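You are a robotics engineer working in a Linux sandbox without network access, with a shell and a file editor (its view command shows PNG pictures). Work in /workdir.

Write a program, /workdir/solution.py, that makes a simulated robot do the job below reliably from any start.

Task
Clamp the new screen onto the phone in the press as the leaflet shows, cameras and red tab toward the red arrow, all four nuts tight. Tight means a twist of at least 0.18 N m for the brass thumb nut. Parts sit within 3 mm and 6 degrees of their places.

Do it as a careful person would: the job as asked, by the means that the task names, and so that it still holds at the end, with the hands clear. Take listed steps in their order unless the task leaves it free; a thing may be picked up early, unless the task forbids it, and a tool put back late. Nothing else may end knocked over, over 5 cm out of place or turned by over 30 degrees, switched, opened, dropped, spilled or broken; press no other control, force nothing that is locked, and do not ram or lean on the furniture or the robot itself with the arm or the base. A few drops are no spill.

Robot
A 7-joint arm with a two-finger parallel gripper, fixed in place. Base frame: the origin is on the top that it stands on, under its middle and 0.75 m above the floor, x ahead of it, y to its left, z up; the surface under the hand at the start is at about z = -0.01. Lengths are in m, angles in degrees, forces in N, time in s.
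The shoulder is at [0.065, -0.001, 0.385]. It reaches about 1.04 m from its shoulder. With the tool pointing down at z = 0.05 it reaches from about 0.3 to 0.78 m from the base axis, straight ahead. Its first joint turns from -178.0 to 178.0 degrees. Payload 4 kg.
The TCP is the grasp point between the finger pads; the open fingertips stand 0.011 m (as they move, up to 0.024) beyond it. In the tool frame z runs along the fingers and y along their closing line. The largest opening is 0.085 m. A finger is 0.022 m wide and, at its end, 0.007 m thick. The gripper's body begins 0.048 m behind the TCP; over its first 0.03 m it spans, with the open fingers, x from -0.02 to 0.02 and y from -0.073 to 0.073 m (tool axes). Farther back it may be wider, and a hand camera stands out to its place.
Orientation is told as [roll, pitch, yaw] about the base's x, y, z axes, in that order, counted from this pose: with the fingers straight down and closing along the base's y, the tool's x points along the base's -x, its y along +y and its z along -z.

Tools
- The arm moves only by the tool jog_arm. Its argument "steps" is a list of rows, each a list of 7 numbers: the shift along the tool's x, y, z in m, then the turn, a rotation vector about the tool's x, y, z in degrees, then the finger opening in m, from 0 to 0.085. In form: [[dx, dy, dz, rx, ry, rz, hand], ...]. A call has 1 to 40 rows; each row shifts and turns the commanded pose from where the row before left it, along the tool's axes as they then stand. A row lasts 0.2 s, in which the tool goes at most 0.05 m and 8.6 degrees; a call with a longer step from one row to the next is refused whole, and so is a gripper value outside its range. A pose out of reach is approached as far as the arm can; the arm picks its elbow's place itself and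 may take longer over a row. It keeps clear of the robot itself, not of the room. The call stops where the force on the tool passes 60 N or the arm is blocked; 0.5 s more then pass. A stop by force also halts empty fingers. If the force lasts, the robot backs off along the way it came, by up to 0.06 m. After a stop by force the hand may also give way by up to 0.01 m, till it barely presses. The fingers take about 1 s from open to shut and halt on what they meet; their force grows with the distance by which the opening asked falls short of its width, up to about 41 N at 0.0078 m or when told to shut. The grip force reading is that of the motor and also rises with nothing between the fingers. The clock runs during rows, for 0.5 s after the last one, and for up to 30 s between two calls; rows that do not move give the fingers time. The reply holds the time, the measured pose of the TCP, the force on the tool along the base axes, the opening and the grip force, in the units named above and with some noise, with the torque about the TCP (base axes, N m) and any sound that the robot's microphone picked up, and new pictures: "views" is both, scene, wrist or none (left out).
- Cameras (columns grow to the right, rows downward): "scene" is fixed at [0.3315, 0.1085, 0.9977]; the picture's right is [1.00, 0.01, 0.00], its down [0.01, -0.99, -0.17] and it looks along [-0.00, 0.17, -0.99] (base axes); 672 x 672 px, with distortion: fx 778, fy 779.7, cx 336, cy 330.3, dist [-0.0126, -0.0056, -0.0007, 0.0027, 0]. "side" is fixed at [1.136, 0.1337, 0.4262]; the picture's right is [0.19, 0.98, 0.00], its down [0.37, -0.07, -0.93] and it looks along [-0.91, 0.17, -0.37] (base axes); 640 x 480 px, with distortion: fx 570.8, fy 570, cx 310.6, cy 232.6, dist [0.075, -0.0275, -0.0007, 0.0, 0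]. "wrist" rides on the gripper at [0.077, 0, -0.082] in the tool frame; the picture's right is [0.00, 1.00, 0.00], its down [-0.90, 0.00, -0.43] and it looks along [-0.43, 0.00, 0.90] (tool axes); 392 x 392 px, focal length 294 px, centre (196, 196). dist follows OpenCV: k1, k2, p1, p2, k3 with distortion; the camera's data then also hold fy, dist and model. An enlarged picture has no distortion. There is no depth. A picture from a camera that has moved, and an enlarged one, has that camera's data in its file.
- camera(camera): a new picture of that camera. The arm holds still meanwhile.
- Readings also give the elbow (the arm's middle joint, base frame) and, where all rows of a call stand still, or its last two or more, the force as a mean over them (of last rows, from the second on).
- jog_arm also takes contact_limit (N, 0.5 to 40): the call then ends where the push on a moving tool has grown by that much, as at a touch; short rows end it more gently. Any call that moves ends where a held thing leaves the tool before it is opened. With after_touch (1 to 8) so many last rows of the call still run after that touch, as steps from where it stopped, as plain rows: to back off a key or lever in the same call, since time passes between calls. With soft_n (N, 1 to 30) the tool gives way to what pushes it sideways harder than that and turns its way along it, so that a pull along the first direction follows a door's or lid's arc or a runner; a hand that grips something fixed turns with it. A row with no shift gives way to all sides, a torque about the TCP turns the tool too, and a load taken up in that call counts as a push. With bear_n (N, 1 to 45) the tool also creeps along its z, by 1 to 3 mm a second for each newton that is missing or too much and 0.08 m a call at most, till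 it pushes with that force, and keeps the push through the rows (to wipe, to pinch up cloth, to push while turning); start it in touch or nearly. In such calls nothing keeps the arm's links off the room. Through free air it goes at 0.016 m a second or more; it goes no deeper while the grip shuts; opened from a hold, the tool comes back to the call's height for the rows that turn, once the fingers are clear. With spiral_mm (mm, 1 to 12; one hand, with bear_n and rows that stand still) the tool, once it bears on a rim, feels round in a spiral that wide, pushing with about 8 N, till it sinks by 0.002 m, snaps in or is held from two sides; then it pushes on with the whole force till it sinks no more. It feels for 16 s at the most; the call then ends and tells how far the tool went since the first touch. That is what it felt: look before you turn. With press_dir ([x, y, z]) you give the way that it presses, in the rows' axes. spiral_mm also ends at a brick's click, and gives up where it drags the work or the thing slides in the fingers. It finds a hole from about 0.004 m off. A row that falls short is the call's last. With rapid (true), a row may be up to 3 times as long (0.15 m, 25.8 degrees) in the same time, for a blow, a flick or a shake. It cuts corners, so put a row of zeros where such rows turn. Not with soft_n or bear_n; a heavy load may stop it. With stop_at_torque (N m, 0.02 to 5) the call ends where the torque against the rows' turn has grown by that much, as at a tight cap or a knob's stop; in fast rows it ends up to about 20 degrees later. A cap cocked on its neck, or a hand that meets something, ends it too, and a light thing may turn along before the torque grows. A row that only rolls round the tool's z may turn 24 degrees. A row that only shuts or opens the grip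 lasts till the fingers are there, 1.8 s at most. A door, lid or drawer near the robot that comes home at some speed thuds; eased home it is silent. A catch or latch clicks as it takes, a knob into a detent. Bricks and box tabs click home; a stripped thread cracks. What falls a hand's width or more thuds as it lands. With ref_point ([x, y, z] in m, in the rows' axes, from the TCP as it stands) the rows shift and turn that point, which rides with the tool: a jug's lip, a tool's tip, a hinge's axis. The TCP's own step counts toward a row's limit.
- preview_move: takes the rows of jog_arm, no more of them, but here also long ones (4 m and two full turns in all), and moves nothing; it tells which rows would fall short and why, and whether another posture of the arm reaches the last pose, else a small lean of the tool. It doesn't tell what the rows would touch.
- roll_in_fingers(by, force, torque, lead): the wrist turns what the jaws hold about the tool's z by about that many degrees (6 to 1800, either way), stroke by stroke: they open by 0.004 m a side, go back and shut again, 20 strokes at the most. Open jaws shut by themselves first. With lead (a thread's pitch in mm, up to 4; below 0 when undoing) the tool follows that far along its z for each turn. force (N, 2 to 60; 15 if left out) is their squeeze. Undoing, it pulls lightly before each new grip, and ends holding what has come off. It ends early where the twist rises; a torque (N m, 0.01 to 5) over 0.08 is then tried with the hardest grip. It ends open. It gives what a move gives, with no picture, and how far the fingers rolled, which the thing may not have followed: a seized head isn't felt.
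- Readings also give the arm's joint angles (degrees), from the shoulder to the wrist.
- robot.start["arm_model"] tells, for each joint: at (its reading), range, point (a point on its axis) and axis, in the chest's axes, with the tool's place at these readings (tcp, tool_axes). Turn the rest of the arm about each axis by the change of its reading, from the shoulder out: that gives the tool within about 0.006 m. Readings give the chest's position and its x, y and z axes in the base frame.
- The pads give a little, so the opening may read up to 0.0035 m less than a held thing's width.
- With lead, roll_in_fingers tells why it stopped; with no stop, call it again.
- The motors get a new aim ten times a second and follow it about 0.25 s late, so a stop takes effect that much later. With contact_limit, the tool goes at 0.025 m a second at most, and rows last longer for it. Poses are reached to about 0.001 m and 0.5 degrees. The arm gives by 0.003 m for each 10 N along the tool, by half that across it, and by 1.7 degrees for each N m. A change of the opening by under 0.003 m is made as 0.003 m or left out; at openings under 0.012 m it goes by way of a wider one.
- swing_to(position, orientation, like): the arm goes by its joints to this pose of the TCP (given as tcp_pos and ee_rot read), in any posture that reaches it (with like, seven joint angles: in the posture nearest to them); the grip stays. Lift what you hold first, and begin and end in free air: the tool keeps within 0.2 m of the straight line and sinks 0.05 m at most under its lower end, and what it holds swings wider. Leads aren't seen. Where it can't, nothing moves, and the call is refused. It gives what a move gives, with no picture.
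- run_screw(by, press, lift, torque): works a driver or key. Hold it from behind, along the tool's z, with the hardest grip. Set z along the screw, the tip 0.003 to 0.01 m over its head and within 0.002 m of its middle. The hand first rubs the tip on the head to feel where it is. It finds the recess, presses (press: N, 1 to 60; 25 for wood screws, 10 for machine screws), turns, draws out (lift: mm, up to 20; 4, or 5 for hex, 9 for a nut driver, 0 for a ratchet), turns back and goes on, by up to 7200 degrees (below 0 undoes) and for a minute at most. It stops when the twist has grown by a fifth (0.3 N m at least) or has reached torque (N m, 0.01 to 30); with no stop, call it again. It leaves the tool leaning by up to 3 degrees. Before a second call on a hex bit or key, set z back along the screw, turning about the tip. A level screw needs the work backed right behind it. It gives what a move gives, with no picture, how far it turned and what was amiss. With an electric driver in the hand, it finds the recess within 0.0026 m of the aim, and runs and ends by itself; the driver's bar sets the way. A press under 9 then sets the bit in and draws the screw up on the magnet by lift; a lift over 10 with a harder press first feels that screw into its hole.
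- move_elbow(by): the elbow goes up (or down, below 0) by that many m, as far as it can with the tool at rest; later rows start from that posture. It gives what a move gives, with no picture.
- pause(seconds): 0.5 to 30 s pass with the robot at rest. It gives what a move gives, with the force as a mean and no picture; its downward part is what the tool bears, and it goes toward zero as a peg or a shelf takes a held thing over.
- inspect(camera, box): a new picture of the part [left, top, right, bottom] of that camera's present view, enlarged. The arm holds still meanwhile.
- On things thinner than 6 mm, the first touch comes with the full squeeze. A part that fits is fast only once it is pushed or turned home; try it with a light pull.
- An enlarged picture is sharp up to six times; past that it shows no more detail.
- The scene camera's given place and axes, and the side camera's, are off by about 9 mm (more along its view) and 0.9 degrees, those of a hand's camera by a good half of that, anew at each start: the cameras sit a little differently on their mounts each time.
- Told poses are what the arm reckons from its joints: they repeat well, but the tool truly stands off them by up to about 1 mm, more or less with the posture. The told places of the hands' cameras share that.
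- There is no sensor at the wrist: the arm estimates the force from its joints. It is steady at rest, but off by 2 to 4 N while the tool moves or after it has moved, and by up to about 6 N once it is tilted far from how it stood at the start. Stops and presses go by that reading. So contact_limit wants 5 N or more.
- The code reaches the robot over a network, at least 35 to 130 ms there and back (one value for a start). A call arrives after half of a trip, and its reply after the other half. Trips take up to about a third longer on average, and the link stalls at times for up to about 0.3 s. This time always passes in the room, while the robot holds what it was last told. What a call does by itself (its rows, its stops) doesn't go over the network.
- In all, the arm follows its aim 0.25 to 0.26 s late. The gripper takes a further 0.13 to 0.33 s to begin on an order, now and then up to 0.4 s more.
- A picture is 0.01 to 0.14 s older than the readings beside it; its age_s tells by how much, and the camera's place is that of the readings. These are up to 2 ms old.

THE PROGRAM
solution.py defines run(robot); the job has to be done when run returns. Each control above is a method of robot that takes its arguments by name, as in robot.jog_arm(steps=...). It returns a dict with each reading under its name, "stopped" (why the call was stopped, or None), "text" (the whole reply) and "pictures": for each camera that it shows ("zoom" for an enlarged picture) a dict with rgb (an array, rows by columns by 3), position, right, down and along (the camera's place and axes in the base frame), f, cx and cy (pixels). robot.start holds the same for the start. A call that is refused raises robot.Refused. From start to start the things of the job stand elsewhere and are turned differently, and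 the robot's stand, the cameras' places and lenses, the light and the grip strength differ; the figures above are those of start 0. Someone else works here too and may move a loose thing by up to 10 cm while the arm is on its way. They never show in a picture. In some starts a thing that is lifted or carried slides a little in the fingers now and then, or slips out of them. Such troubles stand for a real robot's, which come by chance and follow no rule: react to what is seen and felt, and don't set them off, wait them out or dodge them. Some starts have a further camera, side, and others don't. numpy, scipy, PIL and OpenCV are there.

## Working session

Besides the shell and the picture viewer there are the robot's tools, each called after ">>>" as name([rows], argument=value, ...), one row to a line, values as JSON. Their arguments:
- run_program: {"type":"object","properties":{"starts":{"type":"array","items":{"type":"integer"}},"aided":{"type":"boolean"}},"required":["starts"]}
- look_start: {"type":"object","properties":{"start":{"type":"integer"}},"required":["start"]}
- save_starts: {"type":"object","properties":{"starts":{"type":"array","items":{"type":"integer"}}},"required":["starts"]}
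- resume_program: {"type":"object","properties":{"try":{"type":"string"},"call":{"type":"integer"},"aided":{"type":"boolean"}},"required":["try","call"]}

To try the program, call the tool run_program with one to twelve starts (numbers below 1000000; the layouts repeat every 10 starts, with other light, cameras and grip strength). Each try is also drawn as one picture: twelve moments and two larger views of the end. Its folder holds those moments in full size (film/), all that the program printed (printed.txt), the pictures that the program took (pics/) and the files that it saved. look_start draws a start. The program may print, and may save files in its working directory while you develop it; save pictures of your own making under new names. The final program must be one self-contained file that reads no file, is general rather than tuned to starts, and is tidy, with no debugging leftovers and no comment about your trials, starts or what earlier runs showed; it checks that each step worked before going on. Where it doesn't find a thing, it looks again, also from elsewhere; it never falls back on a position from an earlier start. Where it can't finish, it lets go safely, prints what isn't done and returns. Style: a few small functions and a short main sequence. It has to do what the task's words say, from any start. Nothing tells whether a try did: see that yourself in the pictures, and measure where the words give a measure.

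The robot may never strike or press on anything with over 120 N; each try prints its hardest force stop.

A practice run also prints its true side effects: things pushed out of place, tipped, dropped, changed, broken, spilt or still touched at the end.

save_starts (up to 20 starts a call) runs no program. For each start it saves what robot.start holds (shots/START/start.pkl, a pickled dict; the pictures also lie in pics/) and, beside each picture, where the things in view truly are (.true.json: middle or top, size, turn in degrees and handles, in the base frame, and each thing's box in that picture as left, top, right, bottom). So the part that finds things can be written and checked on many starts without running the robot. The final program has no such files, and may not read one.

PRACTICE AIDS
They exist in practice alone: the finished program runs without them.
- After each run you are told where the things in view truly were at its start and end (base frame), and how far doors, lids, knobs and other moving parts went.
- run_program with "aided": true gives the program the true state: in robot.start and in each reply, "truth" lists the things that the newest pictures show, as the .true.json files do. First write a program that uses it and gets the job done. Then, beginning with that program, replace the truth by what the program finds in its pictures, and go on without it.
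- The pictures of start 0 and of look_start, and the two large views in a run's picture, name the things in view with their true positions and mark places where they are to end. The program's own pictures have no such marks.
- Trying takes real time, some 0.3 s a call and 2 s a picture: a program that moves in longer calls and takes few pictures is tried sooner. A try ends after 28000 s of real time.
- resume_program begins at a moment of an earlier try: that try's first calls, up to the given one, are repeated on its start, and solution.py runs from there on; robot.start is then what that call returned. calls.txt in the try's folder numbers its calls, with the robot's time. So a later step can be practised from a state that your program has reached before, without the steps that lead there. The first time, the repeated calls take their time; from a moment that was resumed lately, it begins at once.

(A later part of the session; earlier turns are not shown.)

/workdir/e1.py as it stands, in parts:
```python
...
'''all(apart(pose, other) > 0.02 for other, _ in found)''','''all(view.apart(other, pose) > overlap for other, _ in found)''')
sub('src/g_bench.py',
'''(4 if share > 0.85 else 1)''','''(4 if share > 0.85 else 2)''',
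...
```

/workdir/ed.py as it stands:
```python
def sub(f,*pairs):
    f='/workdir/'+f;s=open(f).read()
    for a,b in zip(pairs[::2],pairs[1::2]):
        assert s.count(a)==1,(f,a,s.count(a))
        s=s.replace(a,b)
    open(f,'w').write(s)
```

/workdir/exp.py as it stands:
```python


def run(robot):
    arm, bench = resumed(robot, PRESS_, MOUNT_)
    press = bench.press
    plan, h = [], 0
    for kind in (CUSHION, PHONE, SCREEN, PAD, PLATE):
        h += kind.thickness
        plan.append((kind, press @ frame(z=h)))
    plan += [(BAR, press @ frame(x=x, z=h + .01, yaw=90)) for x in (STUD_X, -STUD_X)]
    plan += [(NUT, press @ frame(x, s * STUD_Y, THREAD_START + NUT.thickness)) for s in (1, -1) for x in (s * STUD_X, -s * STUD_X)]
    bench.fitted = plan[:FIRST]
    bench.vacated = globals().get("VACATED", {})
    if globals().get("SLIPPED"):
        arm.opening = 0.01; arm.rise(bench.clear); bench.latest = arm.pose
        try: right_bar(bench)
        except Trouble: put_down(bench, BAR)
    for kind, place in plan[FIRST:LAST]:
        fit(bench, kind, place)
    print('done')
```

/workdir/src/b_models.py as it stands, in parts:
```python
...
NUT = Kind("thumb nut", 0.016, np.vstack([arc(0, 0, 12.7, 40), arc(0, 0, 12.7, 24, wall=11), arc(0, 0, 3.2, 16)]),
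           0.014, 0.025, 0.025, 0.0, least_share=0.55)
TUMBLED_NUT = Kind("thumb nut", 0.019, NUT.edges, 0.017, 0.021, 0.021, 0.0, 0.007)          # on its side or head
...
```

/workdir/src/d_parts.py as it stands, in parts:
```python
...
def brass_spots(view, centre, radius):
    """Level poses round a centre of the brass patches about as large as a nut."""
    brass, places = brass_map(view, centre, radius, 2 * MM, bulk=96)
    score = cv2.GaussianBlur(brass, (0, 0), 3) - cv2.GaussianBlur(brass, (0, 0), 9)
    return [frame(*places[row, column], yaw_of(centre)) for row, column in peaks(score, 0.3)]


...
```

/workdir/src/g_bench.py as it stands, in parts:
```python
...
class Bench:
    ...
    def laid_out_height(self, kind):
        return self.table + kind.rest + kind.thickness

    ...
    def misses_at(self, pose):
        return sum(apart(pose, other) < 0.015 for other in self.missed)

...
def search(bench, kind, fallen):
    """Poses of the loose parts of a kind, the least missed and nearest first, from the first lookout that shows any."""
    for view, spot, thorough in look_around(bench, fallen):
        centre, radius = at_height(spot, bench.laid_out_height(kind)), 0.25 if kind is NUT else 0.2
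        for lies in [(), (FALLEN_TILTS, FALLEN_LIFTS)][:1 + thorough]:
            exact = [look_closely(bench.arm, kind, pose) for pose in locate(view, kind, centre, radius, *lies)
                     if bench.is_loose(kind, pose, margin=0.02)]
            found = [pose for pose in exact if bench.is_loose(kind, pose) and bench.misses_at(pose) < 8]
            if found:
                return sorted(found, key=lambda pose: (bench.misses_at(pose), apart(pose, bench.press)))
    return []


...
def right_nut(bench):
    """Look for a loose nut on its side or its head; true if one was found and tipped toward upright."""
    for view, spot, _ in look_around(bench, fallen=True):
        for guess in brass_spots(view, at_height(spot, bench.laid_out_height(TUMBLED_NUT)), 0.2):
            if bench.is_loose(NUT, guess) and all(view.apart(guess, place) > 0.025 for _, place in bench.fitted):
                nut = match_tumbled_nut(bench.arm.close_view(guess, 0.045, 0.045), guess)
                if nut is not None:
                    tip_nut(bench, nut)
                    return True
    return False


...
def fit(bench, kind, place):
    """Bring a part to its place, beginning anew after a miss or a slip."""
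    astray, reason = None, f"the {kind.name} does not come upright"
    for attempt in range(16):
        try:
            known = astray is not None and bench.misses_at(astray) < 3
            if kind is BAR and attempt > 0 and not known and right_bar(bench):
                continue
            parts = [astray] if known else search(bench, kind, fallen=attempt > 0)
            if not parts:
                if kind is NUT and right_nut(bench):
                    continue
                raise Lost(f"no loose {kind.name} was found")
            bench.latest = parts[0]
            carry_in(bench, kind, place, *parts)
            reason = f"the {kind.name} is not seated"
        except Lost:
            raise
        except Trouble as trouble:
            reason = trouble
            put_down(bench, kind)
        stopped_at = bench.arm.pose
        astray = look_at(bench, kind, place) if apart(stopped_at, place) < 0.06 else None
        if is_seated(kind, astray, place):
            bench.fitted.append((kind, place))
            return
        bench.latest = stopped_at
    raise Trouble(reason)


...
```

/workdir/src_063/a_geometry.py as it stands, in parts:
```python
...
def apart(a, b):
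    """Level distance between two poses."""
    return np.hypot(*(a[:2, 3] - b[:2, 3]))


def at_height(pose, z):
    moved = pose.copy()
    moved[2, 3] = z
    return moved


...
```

>>> resume_program(try="065_start1000", call=325, aided=true)

```text
start 1000: the program ran to its end; ended at 1089 s after 535 calls; force stops 0; side effects: none; picture: runs/069_start1000/film.png
truly, at the start (base frame, m): black rubber cushion middle [0.134, 0.414, 0.003], turned -1.0 degrees; screenless phone middle [0.132, 0.322, 0.004], turned -1.0 degrees; new screen middle [0.13, 0.234, 0.002], turned -1.0 degrees; orange silicone pad middle [0.58, 0.198, 0.003], turned 9.0 degrees; pressure plate middle [0.566, 0.285, 0.005], turned 9.0 degrees; red clamp bar middle [0.553, 0.364, 0.005], turned 9.0 degrees; red clamp bar middle [0.545, 0.418, 0.005], turned 9.0 degrees; brass thumb nut middle [0.263, 0.461, -0.002], turned 42.0 degrees; brass thumb nut middle [0.419, 0.463, -0.002], turned -123.0 degrees; brass thumb nut middle [0.359, 0.181, -0.002], turned -174.0 degrees; brass thumb nut middle [0.318, 0.24, -0.002], turned -26.0 degrees; grey press parts mat middle [0.563, 0.301, -0.005], turned 9.0 degrees; screen press leaflet middle [0.327, 0.619, 0.123], turned 2.0 degrees; return label middle [0.75, 0.434, 0.043], turned 0.0 degrees; wall charger middle [0.747, 0.342, 0.001], turned 0.0 degrees; grey phone mat middle [0.132, 0.324, -0.005], turned -1.0 degrees
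truly, at the end (base frame, m): black rubber cushion middle [0.345, 0.35, 0.008], turned 0.0 degrees; screenless phone middle [0.345, 0.351, 0.014], turned 0.0 degrees; new screen middle [0.345, 0.351, 0.019], turned 0.0 degrees; orange silicone pad middle [0.345, 0.35, 0.024], turned 0.0 degrees; pressure plate middle [0.345, 0.35, 0.032], turned 0.0 degrees; red clamp bar middle [0.384, 0.35, 0.042], turned 90.0 degrees; red clamp bar middle [0.307, 0.35, 0.042], turned 90.0 degrees; brass thumb nut middle [0.307, 0.302, 0.06], turned -22.0 degrees; brass thumb nut middle [0.307, 0.398, 0.06], turned 95.0 degrees; brass thumb nut middle [0.383, 0.302, 0.06], turned 68.0 degrees; brass thumb nut middle [0.383, 0.398, 0.06], turned 23.0 degrees; grey press parts mat middle [0.563, 0.301, -0.005], turned 9.0 degrees; grey phone mat middle [0.132, 0.324, -0.005], turned -1.0 degrees; screen press leaflet middle [0.327, 0.619, 0.123], turned 2.0 degrees; wall charger middle [0.747, 0.342, 0.001], turned 0.0 degrees; sleeved phone middle [0.748, 0.228, -0.001], turned 90.0 degrees
truly, parts that move: teal mailer left inner wall turns from 90 (shut) to 0 (open) degrees: 0 at the start, 0 to 0 on the way, 0 at the end
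done
```

>>> resume_program(try="065_start1010", call=284, aided=true)

```text
start 1010: the program ran to its end; ended at 1153 s after 651 calls; force stops 0; side effects: none; picture: runs/070_start1010/film.png
truly, at the start (base frame, m): black rubber cushion middle [0.134, 0.414, 0.003], turned -1.0 degrees; screenless phone middle [0.132, 0.322, 0.004], turned -1.0 degrees; new screen middle [0.13, 0.234, 0.002], turned -1.0 degrees; orange silicone pad middle [0.58, 0.198, 0.003], turned 9.0 degrees; pressure plate middle [0.566, 0.285, 0.005], turned 9.0 degrees; red clamp bar middle [0.554, 0.364, 0.005], turned 9.0 degrees; red clamp bar middle [0.545, 0.417, 0.005], turned 9.0 degrees; brass thumb nut middle [0.263, 0.461, -0.002], turned 42.0 degrees; brass thumb nut middle [0.419, 0.463, -0.002], turned -123.0 degrees; brass thumb nut middle [0.359, 0.181, -0.002], turned -174.0 degrees; brass thumb nut middle [0.318, 0.24, -0.002], turned -26.0 degrees; grey press parts mat middle [0.563, 0.301, -0.005], turned 9.0 degrees; screen press leaflet middle [0.328, 0.619, 0.123], turned 2.0 degrees; return label middle [0.75, 0.434, 0.043], turned 0.0 degrees; wall charger middle [0.747, 0.342, 0.001], turned 0.0 degrees; steel label block middle [0.75, 0.451, 0.016], turned 0.0 degrees
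truly, at the end (base frame, m): black rubber cushion middle [0.345, 0.35, 0.008], turned 0.0 degrees; screenless phone middle [0.345, 0.35, 0.014], turned 0.0 degrees; new screen middle [0.345, 0.35, 0.019], turned 0.0 degrees; orange silicone pad middle [0.345, 0.35, 0.024], turned 0.0 degrees; pressure plate middle [0.345, 0.35, 0.032], turned 0.0 degrees; red clamp bar middle [0.384, 0.351, 0.042], turned 90.0 degrees; red clamp bar middle [0.307, 0.35, 0.042], turned 90.0 degrees; brass thumb nut middle [0.383, 0.302, 0.06], turned 68.0 degrees; brass thumb nut middle [0.307, 0.302, 0.06], turned -22.0 degrees; brass thumb nut middle [0.383, 0.398, 0.06], turned -157.0 degrees; brass thumb nut middle [0.307, 0.398, 0.06], turned 23.0 degrees; grey press parts mat middle [0.564, 0.301, -0.005], turned 9.0 degrees; grey phone mat middle [0.132, 0.324, -0.005], turned -1.0 degrees; screen press leaflet middle [0.328, 0.619, 0.123], turned 2.0 degrees; wall charger middle [0.747, 0.342, 0.001], turned 0.0 degrees; sleeved phone middle [0.748, 0.228, -0.001], turned 90.0 degrees
truly, parts that move: teal mailer left inner wall turns from 90 (shut) to 0 (open) degrees: 0 at the start, 0 to 0 on the way, 0 at the end
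done
```

>>> resume_program(try="065_start1008", call=254, aided=true)

```text
start 1008: the program crashed; ended at 2081 s after 1261 calls; force stops 0; side effects: none; picture: runs/071_start1008/film.png
truly, at the start (base frame, m): black rubber cushion middle [0.277, -0.107, 0.013], turned -48.0 degrees; screenless phone middle [0.209, -0.169, 0.014], turned -48.0 degrees; new screen middle [0.144, -0.228, 0.012], turned -48.0 degrees; orange silicone pad middle [0.465, -0.519, 0.013], turned -41.0 degrees; pressure plate middle [0.523, -0.453, 0.015], turned -41.0 degrees; red clamp bar middle [0.576, -0.393, 0.015], turned -41.0 degrees; red clamp bar middle [0.611, -0.352, 0.015], turned -41.0 degrees; brass thumb nut middle [0.281, -0.308, 0.008], turned -128.0 degrees; brass thumb nut middle [0.423, -0.121, 0.008], turned 112.0 degrees; brass thumb nut middle [0.485, -0.202, 0.008], turned 64.0 degrees; brass thumb nut middle [0.34, -0.383, 0.008], turned -3.0 degrees; screen press leaflet middle [0.578, -0.062, 0.133], turned -46.0 degrees
truly, at the end (base frame, m): black rubber cushion middle [0.421, -0.279, 0.018], turned -45.0 degrees; screenless phone middle [0.421, -0.279, 0.024], turned -45.0 degrees; new screen middle [0.421, -0.279, 0.029], turned -45.0 degrees; orange silicone pad middle [0.421, -0.279, 0.034], turned -45.0 degrees; pressure plate middle [0.421, -0.279, 0.042], turned -45.0 degrees; red clamp bar middle [0.447, -0.306, 0.052], turned 45.0 degrees; red clamp bar middle [0.394, -0.253, 0.052], turned 45.0 degrees; brass thumb nut middle [0.482, -0.272, 0.07], turned -112.0 degrees; brass thumb nut middle [0.517, -0.458, 0.015], turned 134.0 degrees; brass thumb nut middle [0.516, -0.174, 0.008], turned -115.0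 degrees; brass thumb nut middle [0.353, -0.341, 0.008], turned -53.0 degrees; screen press leaflet middle [0.578, -0.062, 0.133], turned -46.0 degrees; grey press parts mat middle [0.533, -0.441, 0.005], turned -41.0 degrees; grey phone mat middle [0.211, -0.167, 0.005], turned -48.0 degrees; return label middle [0.767, -0.506, 0.053], turned -45.0 degrees; steel label block middle [0.779, -0.494, 0.026], turned -45.0 degrees
truly, parts that move: teal mailer left inner wall turns from 90 (shut) to 0 (open) degrees: 0 at the start, 0 to 0 on the way, 0 at the end
Traceback (most recent call last):
  File "solution.py", line 1363, in run
    try: real(robot)
         ~~~~^^^^^^^
  File "solution.py", line 1301, in run
    _run0(robot)
    ~~~~~^^^^^^^
  File "solution.py", line 1281, in run
    fit(bench, kind, place)
    ~~~^^^^^^^^^^^^^^^^^^^^
  File "solution.py", line 1159, in fit
    raise Trouble(reason)
<run_path>.Trouble: the thumb nut is not where it was seen
```

```bash
cd /workdir && for r in 069_start1000 070_start1010 071_start1008; do echo == $r; grep -E '!!|FOUND|PICKED|PLACE|match|tipping|no reach' runs/$r/log.txt | grep -v '!! carry_in' | cut -c1-190 | head -90; done
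```

```text
== 069_start1000
 416.5 FOUND thumb nut (381.7,253.1,5.5 y0.08 t0.00) (395.0,485.8,5.7 y0.08 t0.00)
 428.7 PICKED thumb nut (381.2,253.1,5.4 y44.90 t0.10) hold [ 0.2 -0.  10.1] [ 0. -0.  0.]
 438.1 INPLACE thumb nut [ 0.1  0.5 -0.1] [ 0.  0. -0.]
 445.4 FOUND thumb nut (394.3,485.6,5.3 y0.08 t0.00)
 454.2 PICKED thumb nut (394.6,485.9,5.7 y0.10 t0.10) hold [ 0.2 -0.  10.1] [0. 0. 0.]
 465.2 INPLACE thumb nut [-0.   0.9 -0.1] [0. 0. 0.]
 542.9 FOUND thumb nut
 550.0   match (298.3,469.5,8.4 y0.08 t0.00) (294.3,467.5,8.4 y0.08 t0.00)
 558.4 !! pick_up the fingers missed the thumb nut
 558.4 !! tip_nut the fingers missed the thumb nut
 561.3 !! NOT IN PLACE thumb nut False
 659.8 FOUND thumb nut
 668.7   match (364.3,487.8,8.4 y0.08 t0.00) (363.3,487.3,8.4 y0.08 t0.00)
 677.0 PICKED thumb nut (363.3,487.4,8.3 y-0.30 t0.10) hold [-0.  -0.   7.3] [0. 0. 0.]
 677.0   tipping at (580.6,197.8,17.7 y90.08 t0.00) (580.6,204.1,19.7 y90.08 t15.00) (580.6,177.2,15.6 y90.08 t58.00)
 706.1 !! TIPPED (363.3,487.3,8.4 y0.08 t0.00)
 791.2 FOUND thumb nut
 795.6   match (580.6,190.1,8.4 y0.08 t0.00) (577.1,188.1,8.4 y90.08 t0.00)
 803.9 PICKED thumb nut (577.7,188.1,9.6 y90.20 t0.20) hold [-0.  -0.2  7.3] [ -0.   0. -90.]
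 803.9   tipping at (580.6,197.6,17.7 y0.08 t0.00) (580.6,204.1,19.7 y90.08 t15.00) (580.6,177.2,15.6 y90.08 t58.00)
 833.2 !! TIPPED (577.1,188.1,8.4 y90.08 t0.00)
 838.0 FOUND thumb nut (581.4,186.0,6.0 y0.08 t0.00)
 846.3 PICKED thumb nut (580.9,186.7,6.8 y-0.30 t0.00) hold [-0.1 -0.  10.1] [0. 0. 0.]
 857.1 INPLACE thumb nut [-0.2  0.8 -0.2] [ 0.  0. -0.]
 924.4 FOUND thumb nut
 933.5   match (348.5,218.0,8.4 y0.08 t0.00) (344.5,217.5,8.4 y0.08 t0.00)
 942.1 PICKED thumb nut (344.5,217.7,8.8 y-0.30 t0.10) hold [-0.5 -0.   7.3] [0. 0. 0.]
 942.1   tipping at (580.6,198.3,17.7 y90.08 t0.00) (580.6,204.1,19.7 y90.08 t15.00) (580.6,177.2,15.6 y90.08 t58.00)
 971.3 !! TIPPED (344.5,217.5,8.4 y0.08 t0.00)
1020.3 FOUND thumb nut
1025.5   match (582.6,190.1,8.4 y0.08 t0.00) (580.1,189.1,8.4 y90.08 t0.00)
1034.9 PICKED thumb nut (579.8,189.1,9.5 y90.10 t0.14) hold [-0.  -0.6  7.3] [ -0.   0. -90.]
1034.9   tipping at (580.6,197.2,17.7 y0.08 t0.00) (580.6,204.1,19.7 y90.08 t15.00) (580.6,177.2,15.6 y90.08 t58.00)
1065.0 !! TIPPED (580.1,189.1,8.4 y90.08 t0.00)
1069.8 FOUND thumb nut (581.0,186.2,6.0 y0.08 t0.00)
1078.5 PICKED thumb nut (580.6,187.0,6.8 y-0.20 t0.28) hold [-0.4 -0.  10.1] [0. 0. 0.]
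1089.0 INPLACE thumb nut [-0.1  0.2  0.3] [0. 0. 0.]
== 070_start1010
 417.8 FOUND thumb nut
 428.2   match (367.5,222.6,8.9 y-0.05 t0.00) (368.0,218.1,8.9 y-0.05 t0.00)
 437.0 PICKED thumb nut (368.0,218.2,8.7 y-0.10 t0.10) hold [ 0.4 -0.   7.3] [0. 0. 0.]
 437.0   tipping at (580.6,198.1,18.2 y89.95 t0.00) (580.6,204.8,20.2 y89.95 t15.00) (580.6,177.9,16.1 y89.95 t58.00)
 468.5 !! TIPPED (368.0,218.1,8.9 y-0.05 t0.00)
 549.0 FOUND thumb nut
 553.2   match (580.6,190.8,8.9 y-0.05 t0.00) (577.6,190.3,8.9 y89.95 t0.00)
 562.2 PICKED thumb nut (578.4,190.3,10.3 y90.10 t0.22) hold [0.  0.7 7.3] [ -0.   0. -90.]
 562.2   tipping at (580.6,199.2,18.2 y-0.05 t0.00) (580.6,204.8,20.2 y89.95 t15.00) (580.6,177.9,16.1 y89.95 t58.00)
 591.9 !! TIPPED (577.6,190.3,8.9 y89.95 t0.00)
 596.7 FOUND thumb nut (579.9,187.8,6.5 y-0.05 t0.00)
 605.2 PICKED thumb nut (580.1,187.7,8.2 y0.00 t0.36) hold [ 0.2 -0.  10.1] [0. 0. 0.]
 616.3 INPLACE thumb nut [ 0.1  0.5 -0.1] [ 0.  0. -0.]
 676.5 FOUND thumb nut
 682.6   match (365.5,272.6,8.9 y-0.05 t0.00) (361.0,271.1,8.9 y-100.05 t0.00)
 682.6 !! pick_up the thumb nut is out of reach
 682.6 !! tip_nut the thumb nut is out of reach
 682.6 !! NOT IN PLACE thumb nut False
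 763.7 FOUND thumb nut
 767.0   match (364.1,270.8,8.9 y-0.05 t0.00) (356.1,267.8,8.9 y-0.05 t0.00)
 777.0 PICKED thumb nut (356.1,267.1,9.0 y0.00 t0.10) hold [-0.  -0.2  7.3] [ 0. -0. 90.]
 777.0   tipping at (580.6,198.7,18.2 y179.95 t0.00) (580.6,204.8,20.2 y89.95 t15.00) (580.6,177.9,16.1 y89.95 t58.00)
 810.5 !! TIPPED (356.1,267.8,8.9 y-0.05 t0.00)
 859.2 FOUND thumb nut
 863.3   match (578.6,192.8,8.9 y-0.05 t0.00) (576.1,190.8,8.9 y89.95 t0.00)
 872.3 PICKED thumb nut (576.5,190.8,10.1 y90.00 t0.10) hold [0.  0.2 7.3] [ -0.   0. -90.]
 872.3   tipping at (580.6,198.7,18.2 y-0.05 t0.00) (580.6,204.8,20.2 y89.95 t15.00) (580.6,177.9,16.1 y89.95 t58.00)
 902.1 !! TIPPED (576.1,190.8,8.9 y89.95 t0.00)
 907.0 FOUND thumb nut (579.8,187.8,6.5 y-0.05 t0.00)
 915.5 PICKED thumb nut (579.8,188.7,7.7 y0.20 t0.14) hold [ 0.4 -0.  10.1] [0. 0. 0.]
 926.6 INPLACE thumb nut [ 0.1  0.6 -0. ] [0. 0. 0.]
 962.5 FOUND thumb nut
 969.2   match (393.7,490.6,8.9 y-0.05 t0.00) (389.2,491.6,8.9 y109.95 t0.00)
 978.6 PICKED thumb nut (389.3,491.6,9.1 y109.80 t0.14) hold [0.  0.2 7.3] [ -0.   0. -90.]
 978.6   tipping at (580.6,198.7,18.2 y-0.05 t0.00) (580.6,204.8,20.2 y89.95 t15.00) (580.6,177.9,16.1 y89.95 t58.00)
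1010.1 !! TIPPED (389.2,491.6,8.9 y109.95 t0.00)
1014.9 FOUND thumb nut (580.2,187.8,6.5 y-0.05 t0.00)
1023.5 PICKED thumb nut (580.0,187.6,7.4 y-0.00 t0.14) hold [ 0.1 -0.  10.1] [0. 0. 0.]
1034.5 INPLACE thumb nut [ 0.2  0.8 -0.1] [ 0.  0. -0.]
1073.2 FOUND thumb nut
1088.3   match (277.7,480.7,8.9 y-0.05 t0.00) (269.7,480.2,8.9 y89.95 t0.00)
1097.1 PICKED thumb nut (270.3,480.2,9.2 y89.70 t0.28) hold [0.  0.1 7.3] [ -0.   0. -90.]
1097.1   tipping at (580.6,198.6,18.2 y-0.05 t0.00) (580.6,204.8,20.2 y89.95 t15.00) (580.6,177.9,16.1 y89.95 t58.00)
1128.7 !! TIPPED (269.7,480.2,8.9 y89.95 t0.00)
1133.5 FOUND thumb nut (579.9,188.3,6.5 y-0.05 t0.00)
1142.2 PICKED thumb nut (580.0,188.9,7.4 y-0.00 t0.10) hold [-0.8 -0.  10.1] [0. 0. 0.]
1152.4 INPLACE thumb nut [ 0.3 -0.3  0.2] [ 0.  0. -0.]
== 071_start1008
 392.5 FOUND thumb nut
 399.7   match (300.6,-298.3,18.9 y-44.94 t0.00) (295.7,-299.0,18.9 y35.06 t0.00)
 409.0 PICKED thumb nut (295.8,-299.3,19.3 y35.10 t0.10) hold [ 0.4 -0.   7.3] [0. 0. 0.]
 409.0    no reach (450.0,-534.1,26.1 y45.06 t58.00) 73
 409.0   tipping at (522.2,-453.6,28.2 y45.06 t0.00) (526.9,-448.9,30.2 y45.06 t15.00) (508.0,-467.9,26.1 y45.06 t58.00)
 438.4 !! TIPPED (295.7,-299.0,18.9 y35.06 t0.00)
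 443.5 FOUND thumb nut (513.8,-462.2,16.5 y-44.94 t0.00)
 453.6 PICKED thumb nut (514.5,-462.3,19.9 y-45.10 t0.10) hold [ 0.2 -0.  10.1] [0. 0. 0.]
 463.4 INPLACE thumb nut [ 0.1 -0.5  0. ] [0. 0. 0.]
 492.8 FOUND thumb nut (515.7,-174.4,15.5 y-44.94 t0.00)
 500.2 !! pick_up the thumb nut is not where it was seen
 503.6 !! NOT IN PLACE thumb nut False
 562.2 FOUND thumb nut (497.4,-155.1,15.7 y-44.94 t0.00)
 569.4 !! pick_up the thumb nut is not where it was seen
 572.6 !! NOT IN PLACE thumb nut False
 668.4 FOUND thumb nut (515.7,-173.6,12.9 y-44.94 t0.00) (497.3,-155.0,15.8 y-44.94 t0.00)
 677.8 !! pick_up the thumb nut is not where it was seen
 681.2 !! NOT IN PLACE thumb nut False
 775.5 FOUND thumb nut (497.5,-154.9,15.8 y-44.94 t0.00)
 782.8 !! pick_up the thumb nut is not where it was seen
 785.9 !! NOT IN PLACE thumb nut False
 880.8 FOUND thumb nut (497.3,-153.9,12.8 y-44.94 t0.00)
 888.1 !! pick_up the thumb nut is not where it was seen
 891.4 !! NOT IN PLACE thumb nut False
 985.6 FOUND thumb nut (515.8,-174.7,15.6 y-44.94 t0.00) (497.4,-155.2,15.7 y-44.94 t0.00)
 994.4 !! pick_up the thumb nut is not where it was seen
 997.7 !! NOT IN PLACE thumb nut False
1092.3 FOUND thumb nut (497.1,-152.4,9.3 y-44.65 t0.00)
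1105.6 !! pick_up the thumb nut is not where it was seen
1109.1 !! NOT IN PLACE thumb nut False
1204.8 FOUND thumb nut (497.4,-155.2,15.7 y-44.94 t0.00)
1212.8 !! pick_up the thumb nut is not where it was seen
1216.3 !! NOT IN PLACE thumb nut False
1321.3 FOUND thumb nut (497.4,-155.2,15.8 y-44.94 t0.00)
1329.0 !! pick_up the thumb nut is not where it was seen
1332.3 !! NOT IN PLACE thumb nut False
1429.3 FOUND thumb nut (497.4,-153.6,12.3 y-44.94 t0.00)
1438.7 !! pick_up the thumb nut is not where it was seen
1442.1 !! NOT IN PLACE thumb nut False
1534.5 FOUND thumb nut (496.9,-152.1,8.1 y-44.94 t3.75)
1548.9 !! pick_up the thumb nut is not where it was seen
1552.2 !! NOT IN PLACE thumb nut False
1640.7 FOUND thumb nut (515.6,-174.4,15.8 y-44.94 t0.00)
1651.6 !! pick_up the thumb nut is not where it was seen
1655.0 !! NOT IN PLACE thumb nut False
1758.3 FOUND thumb nut (515.6,-172.5,9.7 y-44.94 t0.00)
1772.9 !! pick_up the thumb nut is not where it was seen
1776.2 !! NOT IN PLACE thumb nut False
1910.3 FOUND thumb nut
1918.3   match (499.5,-156.7,18.9 y-44.94 t0.00) (496.3,-153.5,18.9 y-44.94 t0.00)
1927.1 PICKED thumb nut (496.6,-153.2,19.0 y-44.90 t0.14) hold [-0.2 -0.  10.6] [0. 0. 0.]
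1927.1    no reach (450.0,-534.1,26.1 y45.06 t58.00) 107
1927.1   tipping at (522.7,-453.1,31.5 y45.06 t0.00) (526.9,-448.9,30.2 y45.06 t15.00) (508.0,-467.9,26.1 y45.06 t58.00)
1956.7 !! TIPPED (496.3,-153.5,18.9 y-44.94 t0.00)
2008.0 FOUND thumb nut (513.4,-172.9,4.9 y-44.94 t0.00)
2016.4 !! pick_up the thumb nut is not where it was seen
2019.9 !! NOT IN PLACE thumb nut False
2066.0 FOUND thumb nut (514.3,-173.1,7.2 y-45.10 t13.18)
2076.9 !! pick_up the thumb nut is not where it was seen
2080.6 !! NOT IN PLACE thumb nut False
```

```bash
cd /workdir && awk '$1>549 && $1<563' runs/069_start1000/log.txt | cut -c1-220; awk '$2>549 && $2<563' runs/069_start1000/calls.txt; ls runs/069_start1000/pics | wc -l
```

```text
 550.0    mv   (365.3,485.6,295.7 y0.08 t12.00) True [ 0.  -0.4  0.7] [ 0.   0.1 -0. ] [ 57  37 -10  75  19  63 -73] [-2.  -0.6 -1.1] 0.0356 
 550.0   brass (378.5,379.6,8.4 y0.08 t0.00) (288.5,383.5,8.4 y0.08 t0.00) (298.3,469.5,8.4 y0.08 t0.00)
 550.0   match (298.3,469.5,8.4 y0.08 t0.00) (294.3,467.5,8.4 y0.08 t0.00)
 552.2    mv   (294.3,467.5,119.4 y0.08 t0.00) True [ 0.1 -0.8 -0.5] [ 0.  -0.1  0.2] [ 55  49 -12  89  14  42 -74] [0.  0.2 0.1] 0.0356 
 553.6    mv   (294.3,467.5,52.7 y0.08 t0.00) True [0.1 0.1 0.1] [-0.1 -0.2  0.1] [ 56  56 -10  89  15  35 -75] [-0.2 -0.5  2.1] 0.0356 
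 554.5    mv   (294.3,467.5,36.7 y0.08 t0.00) True [-0.1  0.2  0.4] [-0.1 -0.2  0.1] [ 57  58  -9  89  15  33 -75] [-0.1 -0.2  1.6] 0.0356 
 556.3    mv L (294.3,467.5,14.5 y0.08 t0.00) True [-0.5 -1.9 -1.3] [-0.3 -0.   0.2] [ 58  60  -9  88  15  32 -75] [-1.1  1.3  3.9] 0.0356 
 557.0    mv   (294.3,467.5,15.7 y0.08 t0.00) True [-0.7 -1.8 -0.3] [-0.3 -0.1  0.1] [ 58  60  -9  88  15  32 -75] [-0.7  2.1  1.3] 0.0352 
 558.4    grip 0 0.0 27.6
 558.4 !! pick_up the fingers missed the thumb nut
 558.4 !! tip_nut the fingers missed the thumb nut
 559.5    grip 0.01 0.01 0.1
 561.3    mv   (294.1,468.0,119.4 y0.06 t0.09) True [0.2 0.3 0.2] [-0.   0.   0.1] [ 55  49 -12  89  14  42 -74] [-0.5 -0.2 -0.6] 0.01 
 561.3 !! NOT IN PLACE thumb nut False
444 550.0 s jog_arm
445 550.1 s camera
446 550.2 s inspect
447 550.3 s preview_move
448 552.2 s jog_arm
449 553.6 s jog_arm
450 554.5 s jog_arm
451 556.3 s jog_arm
452 557.0 s jog_arm
453 558.4 s jog_arm
454 559.5 s jog_arm
455 561.3 s jog_arm
456 561.3 s preview_move
412
```

```bash
cd /workdir && python3 - <<'E'
from ed import sub
sub('src/g_bench.py', '''    """Poses of the loose parts of a kind, the least missed and nearest first, from the first lookout that shows any."""
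''','''    """Poses of the loose parts of a kind, the least missed and nearest first, from the first lookout that shows any."""
    patience = 3 if kind is NUT else 8
''', "bench.misses_at(pose) < 8]", "bench.misses_at(pose) < patience]")
E
grep -n patience src/g_bench.py; ./build.sh resume.py exp.py cfgall.py debug.py
```

```text
109:    patience = 3 if kind is NUT else 8
115:            found = [pose for pose in exact if bench.is_loose(kind, pose) and bench.misses_at(pose) < patience]
1368 solution.py
```

>>> resume_program(try="065_start1008", call=254, aided=true)

```text
start 1008: the program crashed; ended at 2251 s after 1585 calls; force stops 0; side effects: none; picture: runs/072_start1008/film.png
truly, at the start (base frame, m): black rubber cushion middle [0.277, -0.107, 0.013], turned -48.0 degrees; screenless phone middle [0.209, -0.169, 0.014], turned -48.0 degrees; new screen middle [0.144, -0.228, 0.012], turned -48.0 degrees; orange silicone pad middle [0.465, -0.519, 0.013], turned -41.0 degrees; pressure plate middle [0.523, -0.453, 0.015], turned -41.0 degrees; red clamp bar middle [0.576, -0.393, 0.015], turned -41.0 degrees; red clamp bar middle [0.611, -0.352, 0.015], turned -41.0 degrees; brass thumb nut middle [0.281, -0.308, 0.008], turned -128.0 degrees; brass thumb nut middle [0.423, -0.121, 0.008], turned 112.0 degrees; brass thumb nut middle [0.485, -0.202, 0.008], turned 64.0 degrees; brass thumb nut middle [0.34, -0.383, 0.008], turned -3.0 degrees; screen press leaflet middle [0.578, -0.062, 0.133], turned -46.0 degrees
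truly, at the end (base frame, m): black rubber cushion middle [0.421, -0.279, 0.018], turned -45.0 degrees; screenless phone middle [0.421, -0.279, 0.024], turned -45.0 degrees; new screen middle [0.421, -0.279, 0.029], turned -45.0 degrees; orange silicone pad middle [0.421, -0.279, 0.034], turned -45.0 degrees; pressure plate middle [0.421, -0.279, 0.042], turned -45.0 degrees; red clamp bar middle [0.447, -0.306, 0.052], turned 45.0 degrees; red clamp bar middle [0.394, -0.253, 0.052], turned 45.0 degrees; brass thumb nut middle [0.482, -0.272, 0.07], turned -113.0 degrees; brass thumb nut middle [0.263, -0.108, 0.015], turned -134.0 degrees; brass thumb nut middle [0.257, -0.13, 0.015], turned 136.0 degrees; brass thumb nut middle [0.275, -0.119, 0.015], turned -134.0 degrees; grey phone mat middle [0.211, -0.167, 0.005], turned -48.0 degrees; screen press leaflet middle [0.578, -0.062, 0.133], turned -46.0 degrees; screen box middle [0.103, 0.145, 0.025], turned -49.0 degrees
Traceback (most recent call last):
  File "solution.py", line 1364, in run
    try: real(robot)
         ~~~~^^^^^^^
  File "solution.py", line 1302, in run
    _run0(robot)
    ~~~~~^^^^^^^
  File "solution.py", line 1282, in run
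    fit(bench, kind, place)
    ~~~^^^^^^^^^^^^^^^^^^^^
  File "solution.py", line 1160, in fit
    raise Trouble(reason)
<run_path>.Trouble: the thumb nut is out of reach
```

>>> resume_program(try="065_start1009", call=268, aided=true)

```text
start 1009: the program crashed; ended at 1088 s after 863 calls; force stops 0; side effects: none; picture: runs/073_start1009/film.png
truly, at the start (base frame, m): black rubber cushion middle [0.319, -0.068, 0.013], turned -32.0 degrees; screenless phone middle [0.27, -0.146, 0.014], turned -32.0 degrees; new screen middle [0.224, -0.221, 0.012], turned -32.0 degrees; orange silicone pad middle [0.439, -0.5, 0.013], turned -60.0 degrees; pressure plate middle [0.515, -0.457, 0.015], turned -60.0 degrees; red clamp bar middle [0.584, -0.417, 0.015], turned -60.0 degrees; red clamp bar middle [0.631, -0.39, 0.015], turned -60.0 degrees; brass thumb nut middle [0.473, -0.183, 0.008], turned 97.0 degrees; brass thumb nut middle [0.305, -0.314, 0.008], turned 154.0 degrees; brass thumb nut middle [0.354, -0.34, 0.008], turned 27.0 degrees; brass thumb nut middle [0.33, -0.411, 0.008], turned -62.0 degrees; yellow scrap dish middle [-0.125, -0.45, 0.018], turned 45.0 degrees; curing button middle [-0.269, -0.24, 0.073], slid to -0.0 (shut 0.0, open 0.002); grey phone mat middle [0.271, -0.144, 0.005], turned -32.0 degrees
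truly, at the end (base frame, m): black rubber cushion middle [0.421, -0.279, 0.018], turned -45.0 degrees; screenless phone middle [0.421, -0.279, 0.024], turned -45.0 degrees; new screen middle [0.421, -0.28, 0.029], turned -45.0 degrees; orange silicone pad middle [0.421, -0.279, 0.034], turned -45.0 degrees; pressure plate middle [0.421, -0.279, 0.042], turned -45.0 degrees; red clamp bar middle [0.448, -0.307, 0.052], turned -135.0 degrees; red clamp bar middle [0.394, -0.252, 0.052], turned 45.0 degrees; brass thumb nut middle [0.534, -0.416, 0.014], turned -151.0 degrees; brass thumb nut middle [0.534, -0.454, 0.011], turned 19.0 degrees; brass thumb nut middle [0.285, -0.128, 0.014], turned -177.0 degrees; brass thumb nut middle [0.51, -0.462, 0.015], turned 131.0 degrees; grey phone mat middle [0.271, -0.144, 0.005], turned -32.0 degrees; screen press leaflet middle [0.642, -0.131, 0.133], turned -47.0 degrees; screen box middle [0.103, 0.145, 0.025], turned -49.0 degrees; grey press parts mat middle [0.529, -0.449, 0.005], turned -60.0 degrees
truly, parts that move: curing button slides from 0 (shut) to 2 (open) mm: -0 at the start, -0 to -0 on the way, -0 at the end
Traceback (most recent call last):
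  File "solution.py", line 1364, in run
    try: real(robot)
         ~~~~^^^^^^^
  File "solution.py", line 1302, in run
    _run0(robot)
    ~~~~~^^^^^^^
  File "solution.py", line 1282, in run
    fit(bench, kind, place)
    ~~~^^^^^^^^^^^^^^^^^^^^
  File "solution.py", line 1160, in fit
    raise Trouble(reason)
<run_path>.Trouble: the thumb nut is not where it was seen
```

>>> resume_program(try="065_start1007", call=359, aided=true)

```text
start 1007: the program ran to its end; ended at 1665 s after 928 calls; force stops 0; side effects: none; picture: runs/074_start1007/film.png
truly, at the start (base frame, m): black rubber cushion middle [0.151, 0.435, 0.003], turned -19.0 degrees; screenless phone middle [0.122, 0.348, 0.004], turned -19.0 degrees; new screen middle [0.094, 0.264, 0.002], turned -19.0 degrees; orange silicone pad middle [0.533, 0.204, 0.003], turned -5.0 degrees; pressure plate middle [0.541, 0.292, 0.005], turned -5.0 degrees; red clamp bar middle [0.548, 0.372, 0.005], turned -5.0 degrees; red clamp bar middle [0.553, 0.425, 0.005], turned -5.0 degrees; brass thumb nut middle [0.406, 0.22, -0.002], turned -87.0 degrees; brass thumb nut middle [0.288, 0.234, -0.002], turned 153.0 degrees; brass thumb nut middle [0.412, 0.151, -0.002], turned -64.0 degrees; brass thumb nut middle [0.349, 0.148, -0.002], turned 5.0 degrees; screen press leaflet middle [0.347, 0.619, 0.123], turned -1.0 degrees; grey phone mat middle [0.122, 0.35, -0.005], turned -19.0 degrees
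truly, at the end (base frame, m): black rubber cushion middle [0.345, 0.35, 0.008], turned 0.0 degrees; screenless phone middle [0.345, 0.35, 0.014], turned 0.0 degrees; new screen middle [0.345, 0.35, 0.019], turned 0.0 degrees; orange silicone pad middle [0.345, 0.351, 0.024], turned 0.0 degrees; pressure plate middle [0.345, 0.35, 0.032], turned 0.0 degrees; red clamp bar middle [0.383, 0.35, 0.042], turned 90.0 degrees; red clamp bar middle [0.307, 0.35, 0.042], turned 90.0 degrees; brass thumb nut middle [0.307, 0.302, 0.06], turned -112.0 degrees; brass thumb nut middle [0.383, 0.302, 0.06], turned -22.0 degrees; brass thumb nut middle [0.307, 0.398, 0.06], turned -23.0 degrees; brass thumb nut middle [0.383, 0.398, 0.06], turned 157.0 degrees; grey press parts mat middle [0.542, 0.308, -0.005], turned -5.0 degrees; grey phone mat middle [0.122, 0.349, -0.005], turned -18.0 degrees; screen press leaflet middle [0.347, 0.619, 0.123], turned -1.0 degrees; wall charger middle [0.747, 0.342, 0.001], turned 0.0 degrees; sleeved phone middle [0.748, 0.228, -0.001], turned 90.0 degrees
truly, parts that move: teal mailer left inner wall turns from 90 (shut) to 0 (open) degrees: 0 at the start, 0 to 0 on the way, 0 at the end
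done
```

```bash
cd /workdir && for r in 072_start1008 073_start1009; do echo == $r; grep -E '!!|FOUND|PICKED|PLACE|match|tipping' runs/$r/log.txt | grep -vE '!! carry_in|NOT IN PLACE thumb nut False|!! tip_nut' | cut -c1-170 | head -90; done
```

```text
== 072_start1008
 344.8 FOUND thumb nut (511.3,-171.4,-1.9 y-44.94 t0.00)
 356.4 !! pick_up the thumb nut is not where it was seen
 453.4 FOUND thumb nut (497.3,-155.5,15.9 y-44.94 t0.00)
 460.9 !! pick_up the thumb nut is not where it was seen
 561.6 FOUND thumb nut (515.7,-174.7,15.6 y-44.94 t0.00) (497.3,-155.0,15.6 y-44.94 t0.00)
 571.1 !! pick_up the thumb nut is not where it was seen
 672.7 FOUND thumb nut (515.7,-174.7,15.8 y-44.94 t0.00)
 683.7 !! pick_up the thumb nut is not where it was seen
 737.4 FOUND thumb nut (296.3,-298.2,5.5 y-43.42 t13.20)
 753.3 !! pick_up the thumb nut is not where it was seen
 850.8 FOUND thumb nut (497.0,-151.1,6.4 y-44.82 t5.14)
 868.2 !! pick_up the thumb nut is not where it was seen
 919.7 FOUND thumb nut (303.5,-295.9,14.1 y-43.43 t12.36)
 929.9 !! pick_up the thumb nut is not where it was seen
1019.1 FOUND thumb nut (497.2,-155.3,15.6 y-44.94 t0.00)
1028.4 !! pick_up the thumb nut is not where it was seen
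1078.3 FOUND thumb nut (300.0,-297.0,9.8 y-44.74 t11.75)
1092.7 !! pick_up the thumb nut is not where it was seen
1199.8 FOUND thumb nut
1206.4   match (297.8,-300.9,18.9 y-44.94 t0.00) (295.3,-299.8,18.9 y35.06 t0.00)
1215.5 PICKED thumb nut (295.4,-299.9,18.8 y35.10 t0.45) hold [-0.2 -0.   7.3] [0. 0. 0.]
1215.5   tipping at (522.6,-453.2,28.2 y45.06 t0.00) (526.9,-448.9,30.2 y45.06 t15.00) (508.0,-467.9,26.1 y45.06 t58.00)
1246.1 !! TIPPED (295.3,-299.8,18.9 y35.06 t0.00)
1251.0 FOUND thumb nut (513.7,-460.8,16.6 y-44.94 t0.00)
1261.1 PICKED thumb nut (513.9,-461.8,18.7 y-45.20 t0.14) hold [ 0.4 -0.  10.1] [0. 0. 0.]
1270.6 INPLACE thumb nut [ 0.4 -0.6  0.1] [0. 0. 0.]
1350.4 FOUND thumb nut
1355.8   match (358.1,-345.0,18.9 y-44.94 t0.00) (352.0,-341.1,18.9 y-44.94 t0.00)
1364.7 PICKED thumb nut (352.2,-340.9,19.6 y-45.10 t0.22) hold [-0.5 -0.  15.8] [0. 0. 0.]
1364.7   tipping at (522.8,-453.0,36.7 y45.06 t0.00) (526.9,-448.9,30.2 y45.06 t15.00) (508.0,-467.9,26.1 y45.06 t58.00)
1394.2 !! TIPPED (352.0,-341.1,18.9 y-44.94 t0.00)
1449.4 FOUND thumb nut (515.7,-175.0,15.8 y-44.94 t0.00)
1457.0 !! pick_up the thumb nut is not where it was seen
1549.0 FOUND thumb nut
1551.7   match (500.4,-156.8,18.9 y-44.94 t0.00) (496.5,-153.7,18.9 y-44.94 t0.00)
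1560.6 PICKED thumb nut (496.5,-153.6,18.1 y-45.30 t0.00) hold [-0.4 -0.  11.1] [0. 0. 0.]
1560.6   tipping at (522.8,-453.0,32.0 y45.06 t0.00) (526.9,-448.9,30.2 y45.06 t15.00) (508.0,-467.9,26.1 y45.06 t58.00)
1625.6 FOUND thumb nut
1629.0   match (513.0,-182.3,18.9 y-44.94 t0.00) (514.4,-172.4,18.9 y-44.94 t0.00)
1638.5 PICKED thumb nut (514.4,-172.4,18.8 y-44.60 t0.10) hold [ 0.3 -0.  11.6] [0. 0. 0.]
1638.5   tipping at (522.3,-453.5,32.5 y45.06 t0.00) (526.9,-448.9,30.2 y45.06 t15.00) (508.0,-467.9,26.1 y45.06 t58.00)
1652.0 FOUND thumb nut (524.4,-452.2,43.2 y-44.94 t0.00)
1655.8 !! pick_up the thumb nut is not where it was seen
1661.0 FOUND thumb nut (524.4,-452.2,42.9 y-44.94 t0.00)
1664.9 !! pick_up the thumb nut is not where it was seen
1670.0 FOUND thumb nut (524.4,-452.2,42.9 y-44.89 t0.00)
1673.8 !! pick_up the thumb nut is not where it was seen
1724.6 FOUND thumb nut
1729.3   match (524.2,-453.6,18.9 y-44.94 t0.00) (520.0,-450.8,18.9 y-44.94 t0.00)
1735.1 !! pick_up the fingers met something on the way to the thumb nut
1785.2 FOUND thumb nut
1789.7   match (524.2,-453.6,18.9 y-44.94 t0.00) (519.6,-451.2,18.9 y-44.94 t0.00)
1799.5 PICKED thumb nut (519.8,-451.0,19.7 y-44.60 t0.28) hold [-0.  -0.3  7.3] [ 0. -0. 90.]
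1799.5   tipping at (277.7,-107.3,28.2 y135.06 t0.00) (281.9,-103.1,30.2 y45.06 t15.00) (263.0,-122.1,26.1 y45.06 t58.00)
1841.8 !! TIPPED (519.6,-451.2,18.9 y-44.94 t0.00)
1891.9 FOUND thumb nut
1895.6   match (270.6,-114.4,18.9 y-44.94 t0.00) (270.3,-111.9,18.9 y-44.94 t0.00)
1904.3 !! pick_up the fingers met something on the way to the thumb nut
1949.3 FOUND thumb nut
1953.0   match (270.8,-115.3,18.9 y-44.94 t0.00) (270.4,-112.9,18.9 y-44.94 t0.00)
1968.3 !! pick_up the fingers missed the thumb nut
2019.3 FOUND thumb nut
2023.8   match (269.2,-114.4,18.9 y-44.94 t0.00) (264.2,-107.3,18.9 y-44.94 t0.00)
2033.0 !! pick_up the fingers met something on the way to the thumb nut
2084.9 FOUND thumb nut
2088.6   match (268.6,-113.7,18.9 y-44.94 t0.00) (268.5,-111.5,18.9 y-44.94 t0.00)
2088.6 !! pick_up the thumb nut is out of reach
2129.3 FOUND thumb nut
2133.0   match (268.1,-113.6,18.9 y-44.94 t0.00) (263.1,-106.5,18.9 y-44.94 t0.00)
2138.7 !! pick_up the fingers met something on the way to the thumb nut
2181.5 FOUND thumb nut
2185.2   match (268.7,-113.2,18.9 y-44.94 t0.00) (263.8,-107.6,18.9 y-44.94 t0.00)
2194.9 !! pick_up the fingers met something on the way to the thumb nut
2247.4 FOUND thumb nut
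2251.1   match (268.0,-114.4,18.9 y-44.94 t0.00) (266.2,-111.2,18.9 y-44.94 t0.00)
2251.1 !! pick_up the thumb nut is out of reach
== 073_start1009
 400.3 FOUND thumb nut
 407.5   match (313.2,-344.0,18.3 y-44.97 t0.00) (308.9,-346.8,18.3 y-44.97 t0.00)
 416.5 PICKED thumb nut (308.6,-347.2,18.4 y-45.00 t0.14) hold [-0.7 -0.   7.3] [0. 0. 0.]
 416.5   tipping at (514.4,-455.0,27.6 y45.03 t0.00) (518.3,-451.1,29.6 y45.03 t15.00) (499.3,-470.1,25.5 y45.03 t58.00)
 446.1 !! TIPPED (308.9,-346.8,18.3 y-44.97 t0.00)
 518.9 FOUND thumb nut
 522.3   match (368.4,-363.5,18.3 y-44.97 t0.00) (354.2,-349.3,18.3 y-44.97 t0.00)
 531.5 PICKED thumb nut (353.7,-349.8,18.4 y-44.60 t0.10) hold [ 0.  -0.   7.3] [0. 0. 0.]
 531.5   tipping at (513.9,-455.5,27.6 y45.03 t0.00) (518.3,-451.1,29.6 y45.03 t15.00) (499.3,-470.1,25.5 y45.03 t58.00)
 567.2 FOUND thumb nut (501.4,-213.3,18.6 y-47.93 t20.43)
 574.4 !! pick_up the thumb nut is not where it was seen
 641.4 FOUND thumb nut
 644.4   match (377.9,-358.9,18.3 y-44.97 t0.00) (367.3,-362.4,18.3 y-74.97 t0.00)
 653.6 PICKED thumb nut (367.2,-362.5,18.0 y-74.70 t0.00) hold [0.  0.2 7.3] [ 0. -0. 90.]
 653.6   tipping at (269.6,-145.3,27.6 y135.03 t0.00) (274.1,-140.8,29.6 y45.03 t15.00) (255.1,-159.8,25.5 y45.03 t58.00)
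 687.6 !! TIPPED (367.3,-362.4,18.3 y-74.97 t0.00)
 692.5 FOUND thumb nut (261.5,-152.4,15.8 y-44.97 t0.00)
 702.2 PICKED thumb nut (260.9,-152.3,17.2 y-44.90 t0.14) hold [-0.3 -0.  10.1] [0. 0. 0.]
 715.5 FOUND thumb nut (498.4,-211.2,17.6 y-43.19 t24.48)
 723.2 !! pick_up the thumb nut is not where it was seen
 803.3 FOUND thumb nut
 806.8   match (502.2,-209.9,18.3 y-44.97 t0.00) (500.1,-209.2,18.3 y85.03 t0.00)
 815.8 PICKED thumb nut (500.6,-209.3,19.0 y84.90 t0.45) hold [-0.4 -0.   7.3] [  0.  -0. 180.]
 815.8   tipping at (513.6,-455.8,27.6 y-134.97 t0.00) (518.3,-451.1,29.6 y45.03 t15.00) (499.3,-470.1,25.5 y45.03 t58.00)
 829.2 FOUND thumb nut (536.5,-418.4,19.6 y-44.97 t32.73)
 829.2 !! pick_up the thumb nut is out of reach
 841.7 FOUND thumb nut (536.3,-418.0,18.5 y-44.97 t32.02)
 841.7 !! pick_up the thumb nut is out of reach
 854.3 FOUND thumb nut (536.5,-418.2,18.0 y-44.97 t32.48)
 854.3 !! pick_up the thumb nut is out of reach
 908.4 FOUND thumb nut (311.3,-135.1,45.7 y-46.12 t27.93)
 919.7 !! pick_up the thumb nut is not where it was seen
 946.8 FOUND thumb nut (289.6,-124.7,20.3 y-43.96 t46.39)
 956.2 !! pick_up the fingers met something on the way to the thumb nut
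 981.1 FOUND thumb nut (289.7,-124.8,20.9 y-45.41 t44.72)
 981.1 !! pick_up the thumb nut is out of reach
 986.0 FOUND thumb nut (293.4,-130.5,38.2 y-47.87 t16.90)
 992.6 !! pick_up the thumb nut is not where it was seen
1026.9 FOUND thumb nut (312.8,-135.5,47.2 y-46.08 t26.48)
1040.0 !! pick_up the thumb nut is not where it was seen
1075.3 FOUND thumb nut (310.7,-134.8,45.2 y-45.45 t25.39)
1084.4 !! pick_up the thumb nut is not where it was seen
```

```bash
cd /workdir && python3 - <<'E'
from ed import sub
sub('src/g_bench.py', '''    patience = 3 if kind is NUT else 8
''','', "bench.misses_at(pose) < patience]", "bench.misses_at(pose) < 8]",
'''        for guess in brass_spots(view, at_height(spot, bench.laid_out_height(TUMBLED_NUT)), 0.2):
''','''        guesses = brass_spots(view, at_height(spot, bench.laid_out_height(TUMBLED_NUT)), 0.2)
        for guess in sorted(guesses, key=lambda guess: apart(guess, bench.latest)):
''',
'''                continue
            parts = [astray] if known''','''                continue
            if kind is NUT and len(bench.missed) % 4 == 3 and right_nut(bench):
                continue
            parts = [astray] if known''')
E
sed -n '/^def fit(/,/^# ---/p' src/g_bench.py; awk '$1>518 && $1<523' runs/073_start1009/log.txt | cut -c1-200
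```

```text
def fit(bench, kind, place):
    """Bring a part to its place, beginning anew after a miss or a slip."""
    astray, reason = None, f"the {kind.name} does not come upright"
    for attempt in range(16):
        try:
            known = astray is not None and bench.misses_at(astray) < 3
            if kind is BAR and attempt > 0 and not known and right_bar(bench):
                continue
            if kind is NUT and len(bench.missed) % 4 == 3 and right_nut(bench):
                continue
            parts = [astray] if known else search(bench, kind, fallen=attempt > 0)
            if not parts:
                if kind is NUT and right_nut(bench):
                    continue
                raise Lost(f"no loose {kind.name} was found")
            bench.latest = parts[0]
            carry_in(bench, kind, place, *parts)
            reason = f"the {kind.name} is not seated"
        except Lost:
            raise
        except Trouble as trouble:
            reason = trouble
            put_down(bench, kind)
        stopped_at = bench.arm.pose
        astray = look_at(bench, kind, place) if apart(stopped_at, place) < 0.06 else None
        if is_seated(kind, astray, place):
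            bench.fitted.append((kind, place))
            return
        bench.latest = stopped_at
    raise Trouble(reason)


# ---------------------------------------------------------------- turning the nuts
 518.9    mv   (263.5,-176.1,305.3 y-79.97 t0.00) True [0.5 0.4 0.5] [0.1 0.  0. ] [-22   2  20 125  -1  52 -37] [1.3 0.4 0.9] 0.0338 
 518.9 FOUND thumb nut
 522.3    mv   (497.8,-430.6,305.6 y-44.97 t12.00) True [0.3 0.7 0.1] [ 0.1 -0.2  0.1] [-38  37  10  73  -8  58   5] [ 0.3 -0.3  0.2] 0.0338 
 522.3   brass (368.4,-363.5,18.3 y-44.97 t0.00) (502.7,-212.1,18.3 y-44.97 t0.00)
 522.3   match (368.4,-363.5,18.3 y-44.97 t0.00) (354.2,-349.3,18.3 y-44.97 t0.00)
```

```bash
cd /workdir && awk '$2>521 && $2<523' runs/073_start1009/calls.txt; ls runs/073_start1009/pics | sed -n '1,400p' | grep png | awk 'NR>25 && NR<60' | tr '\n' ' '
```

```text
411 522.3 s jog_arm
412 522.4 s camera
413 522.5 s inspect
414 522.7 s preview_move
1047_zoom.png 1051_zoom.png 1056_wrist.png 1059_wrist.png 1062_wrist.png 1065_wrist.png 1068_wrist.png 1069_zoom.png 1070_zoom.png 1071_zoom.png 1072_zoom.png 1075_wrist.png 1076_zoom.png 1080_zoom.png 1086_wrist.png 1089_wrist.png 1092_wrist.png 1095_wrist.png 1098_wrist.png 1099_zoom.png 1101_zoom.png 1102_zoom.png 1103_zoom.png 1106_wrist.png 1107_zoom.png 1110_wrist.png 1111_zoom.png 1115_zoom.png 1119_wrist.png 1122_wrist.png 1125_wrist.png 1128_wrist.png 1131_wrist.png 1132_zoom.png 
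```

```bash
cd /workdir && ls runs/073_start1009/pics | grep -E '^4(0|1)[0-9]_.*png'; python3 -c "
from PIL import Image
import glob
f=[x for x in glob.glob('runs/073_start1009/pics/41[0-4]_*.png')];f.sort();print(f)
im=[Image.open(x).convert('RGB').resize((700,700)) for x in f]
o=Image.new('RGB',(700*len(im),700))
for i,x in enumerate(im): o.paste(x,(700*i,0))
o.save('v/a.png')"
```

```text
400_zoom.png
401_zoom.png
404_wrist.png
407_wrist.png
408_zoom.png
409_zoom.png
410_zoom.png
412_zoom.png
415_wrist.png
418_wrist.png
['runs/073_start1009/pics/410_zoom.png', 'runs/073_start1009/pics/412_zoom.png']
```

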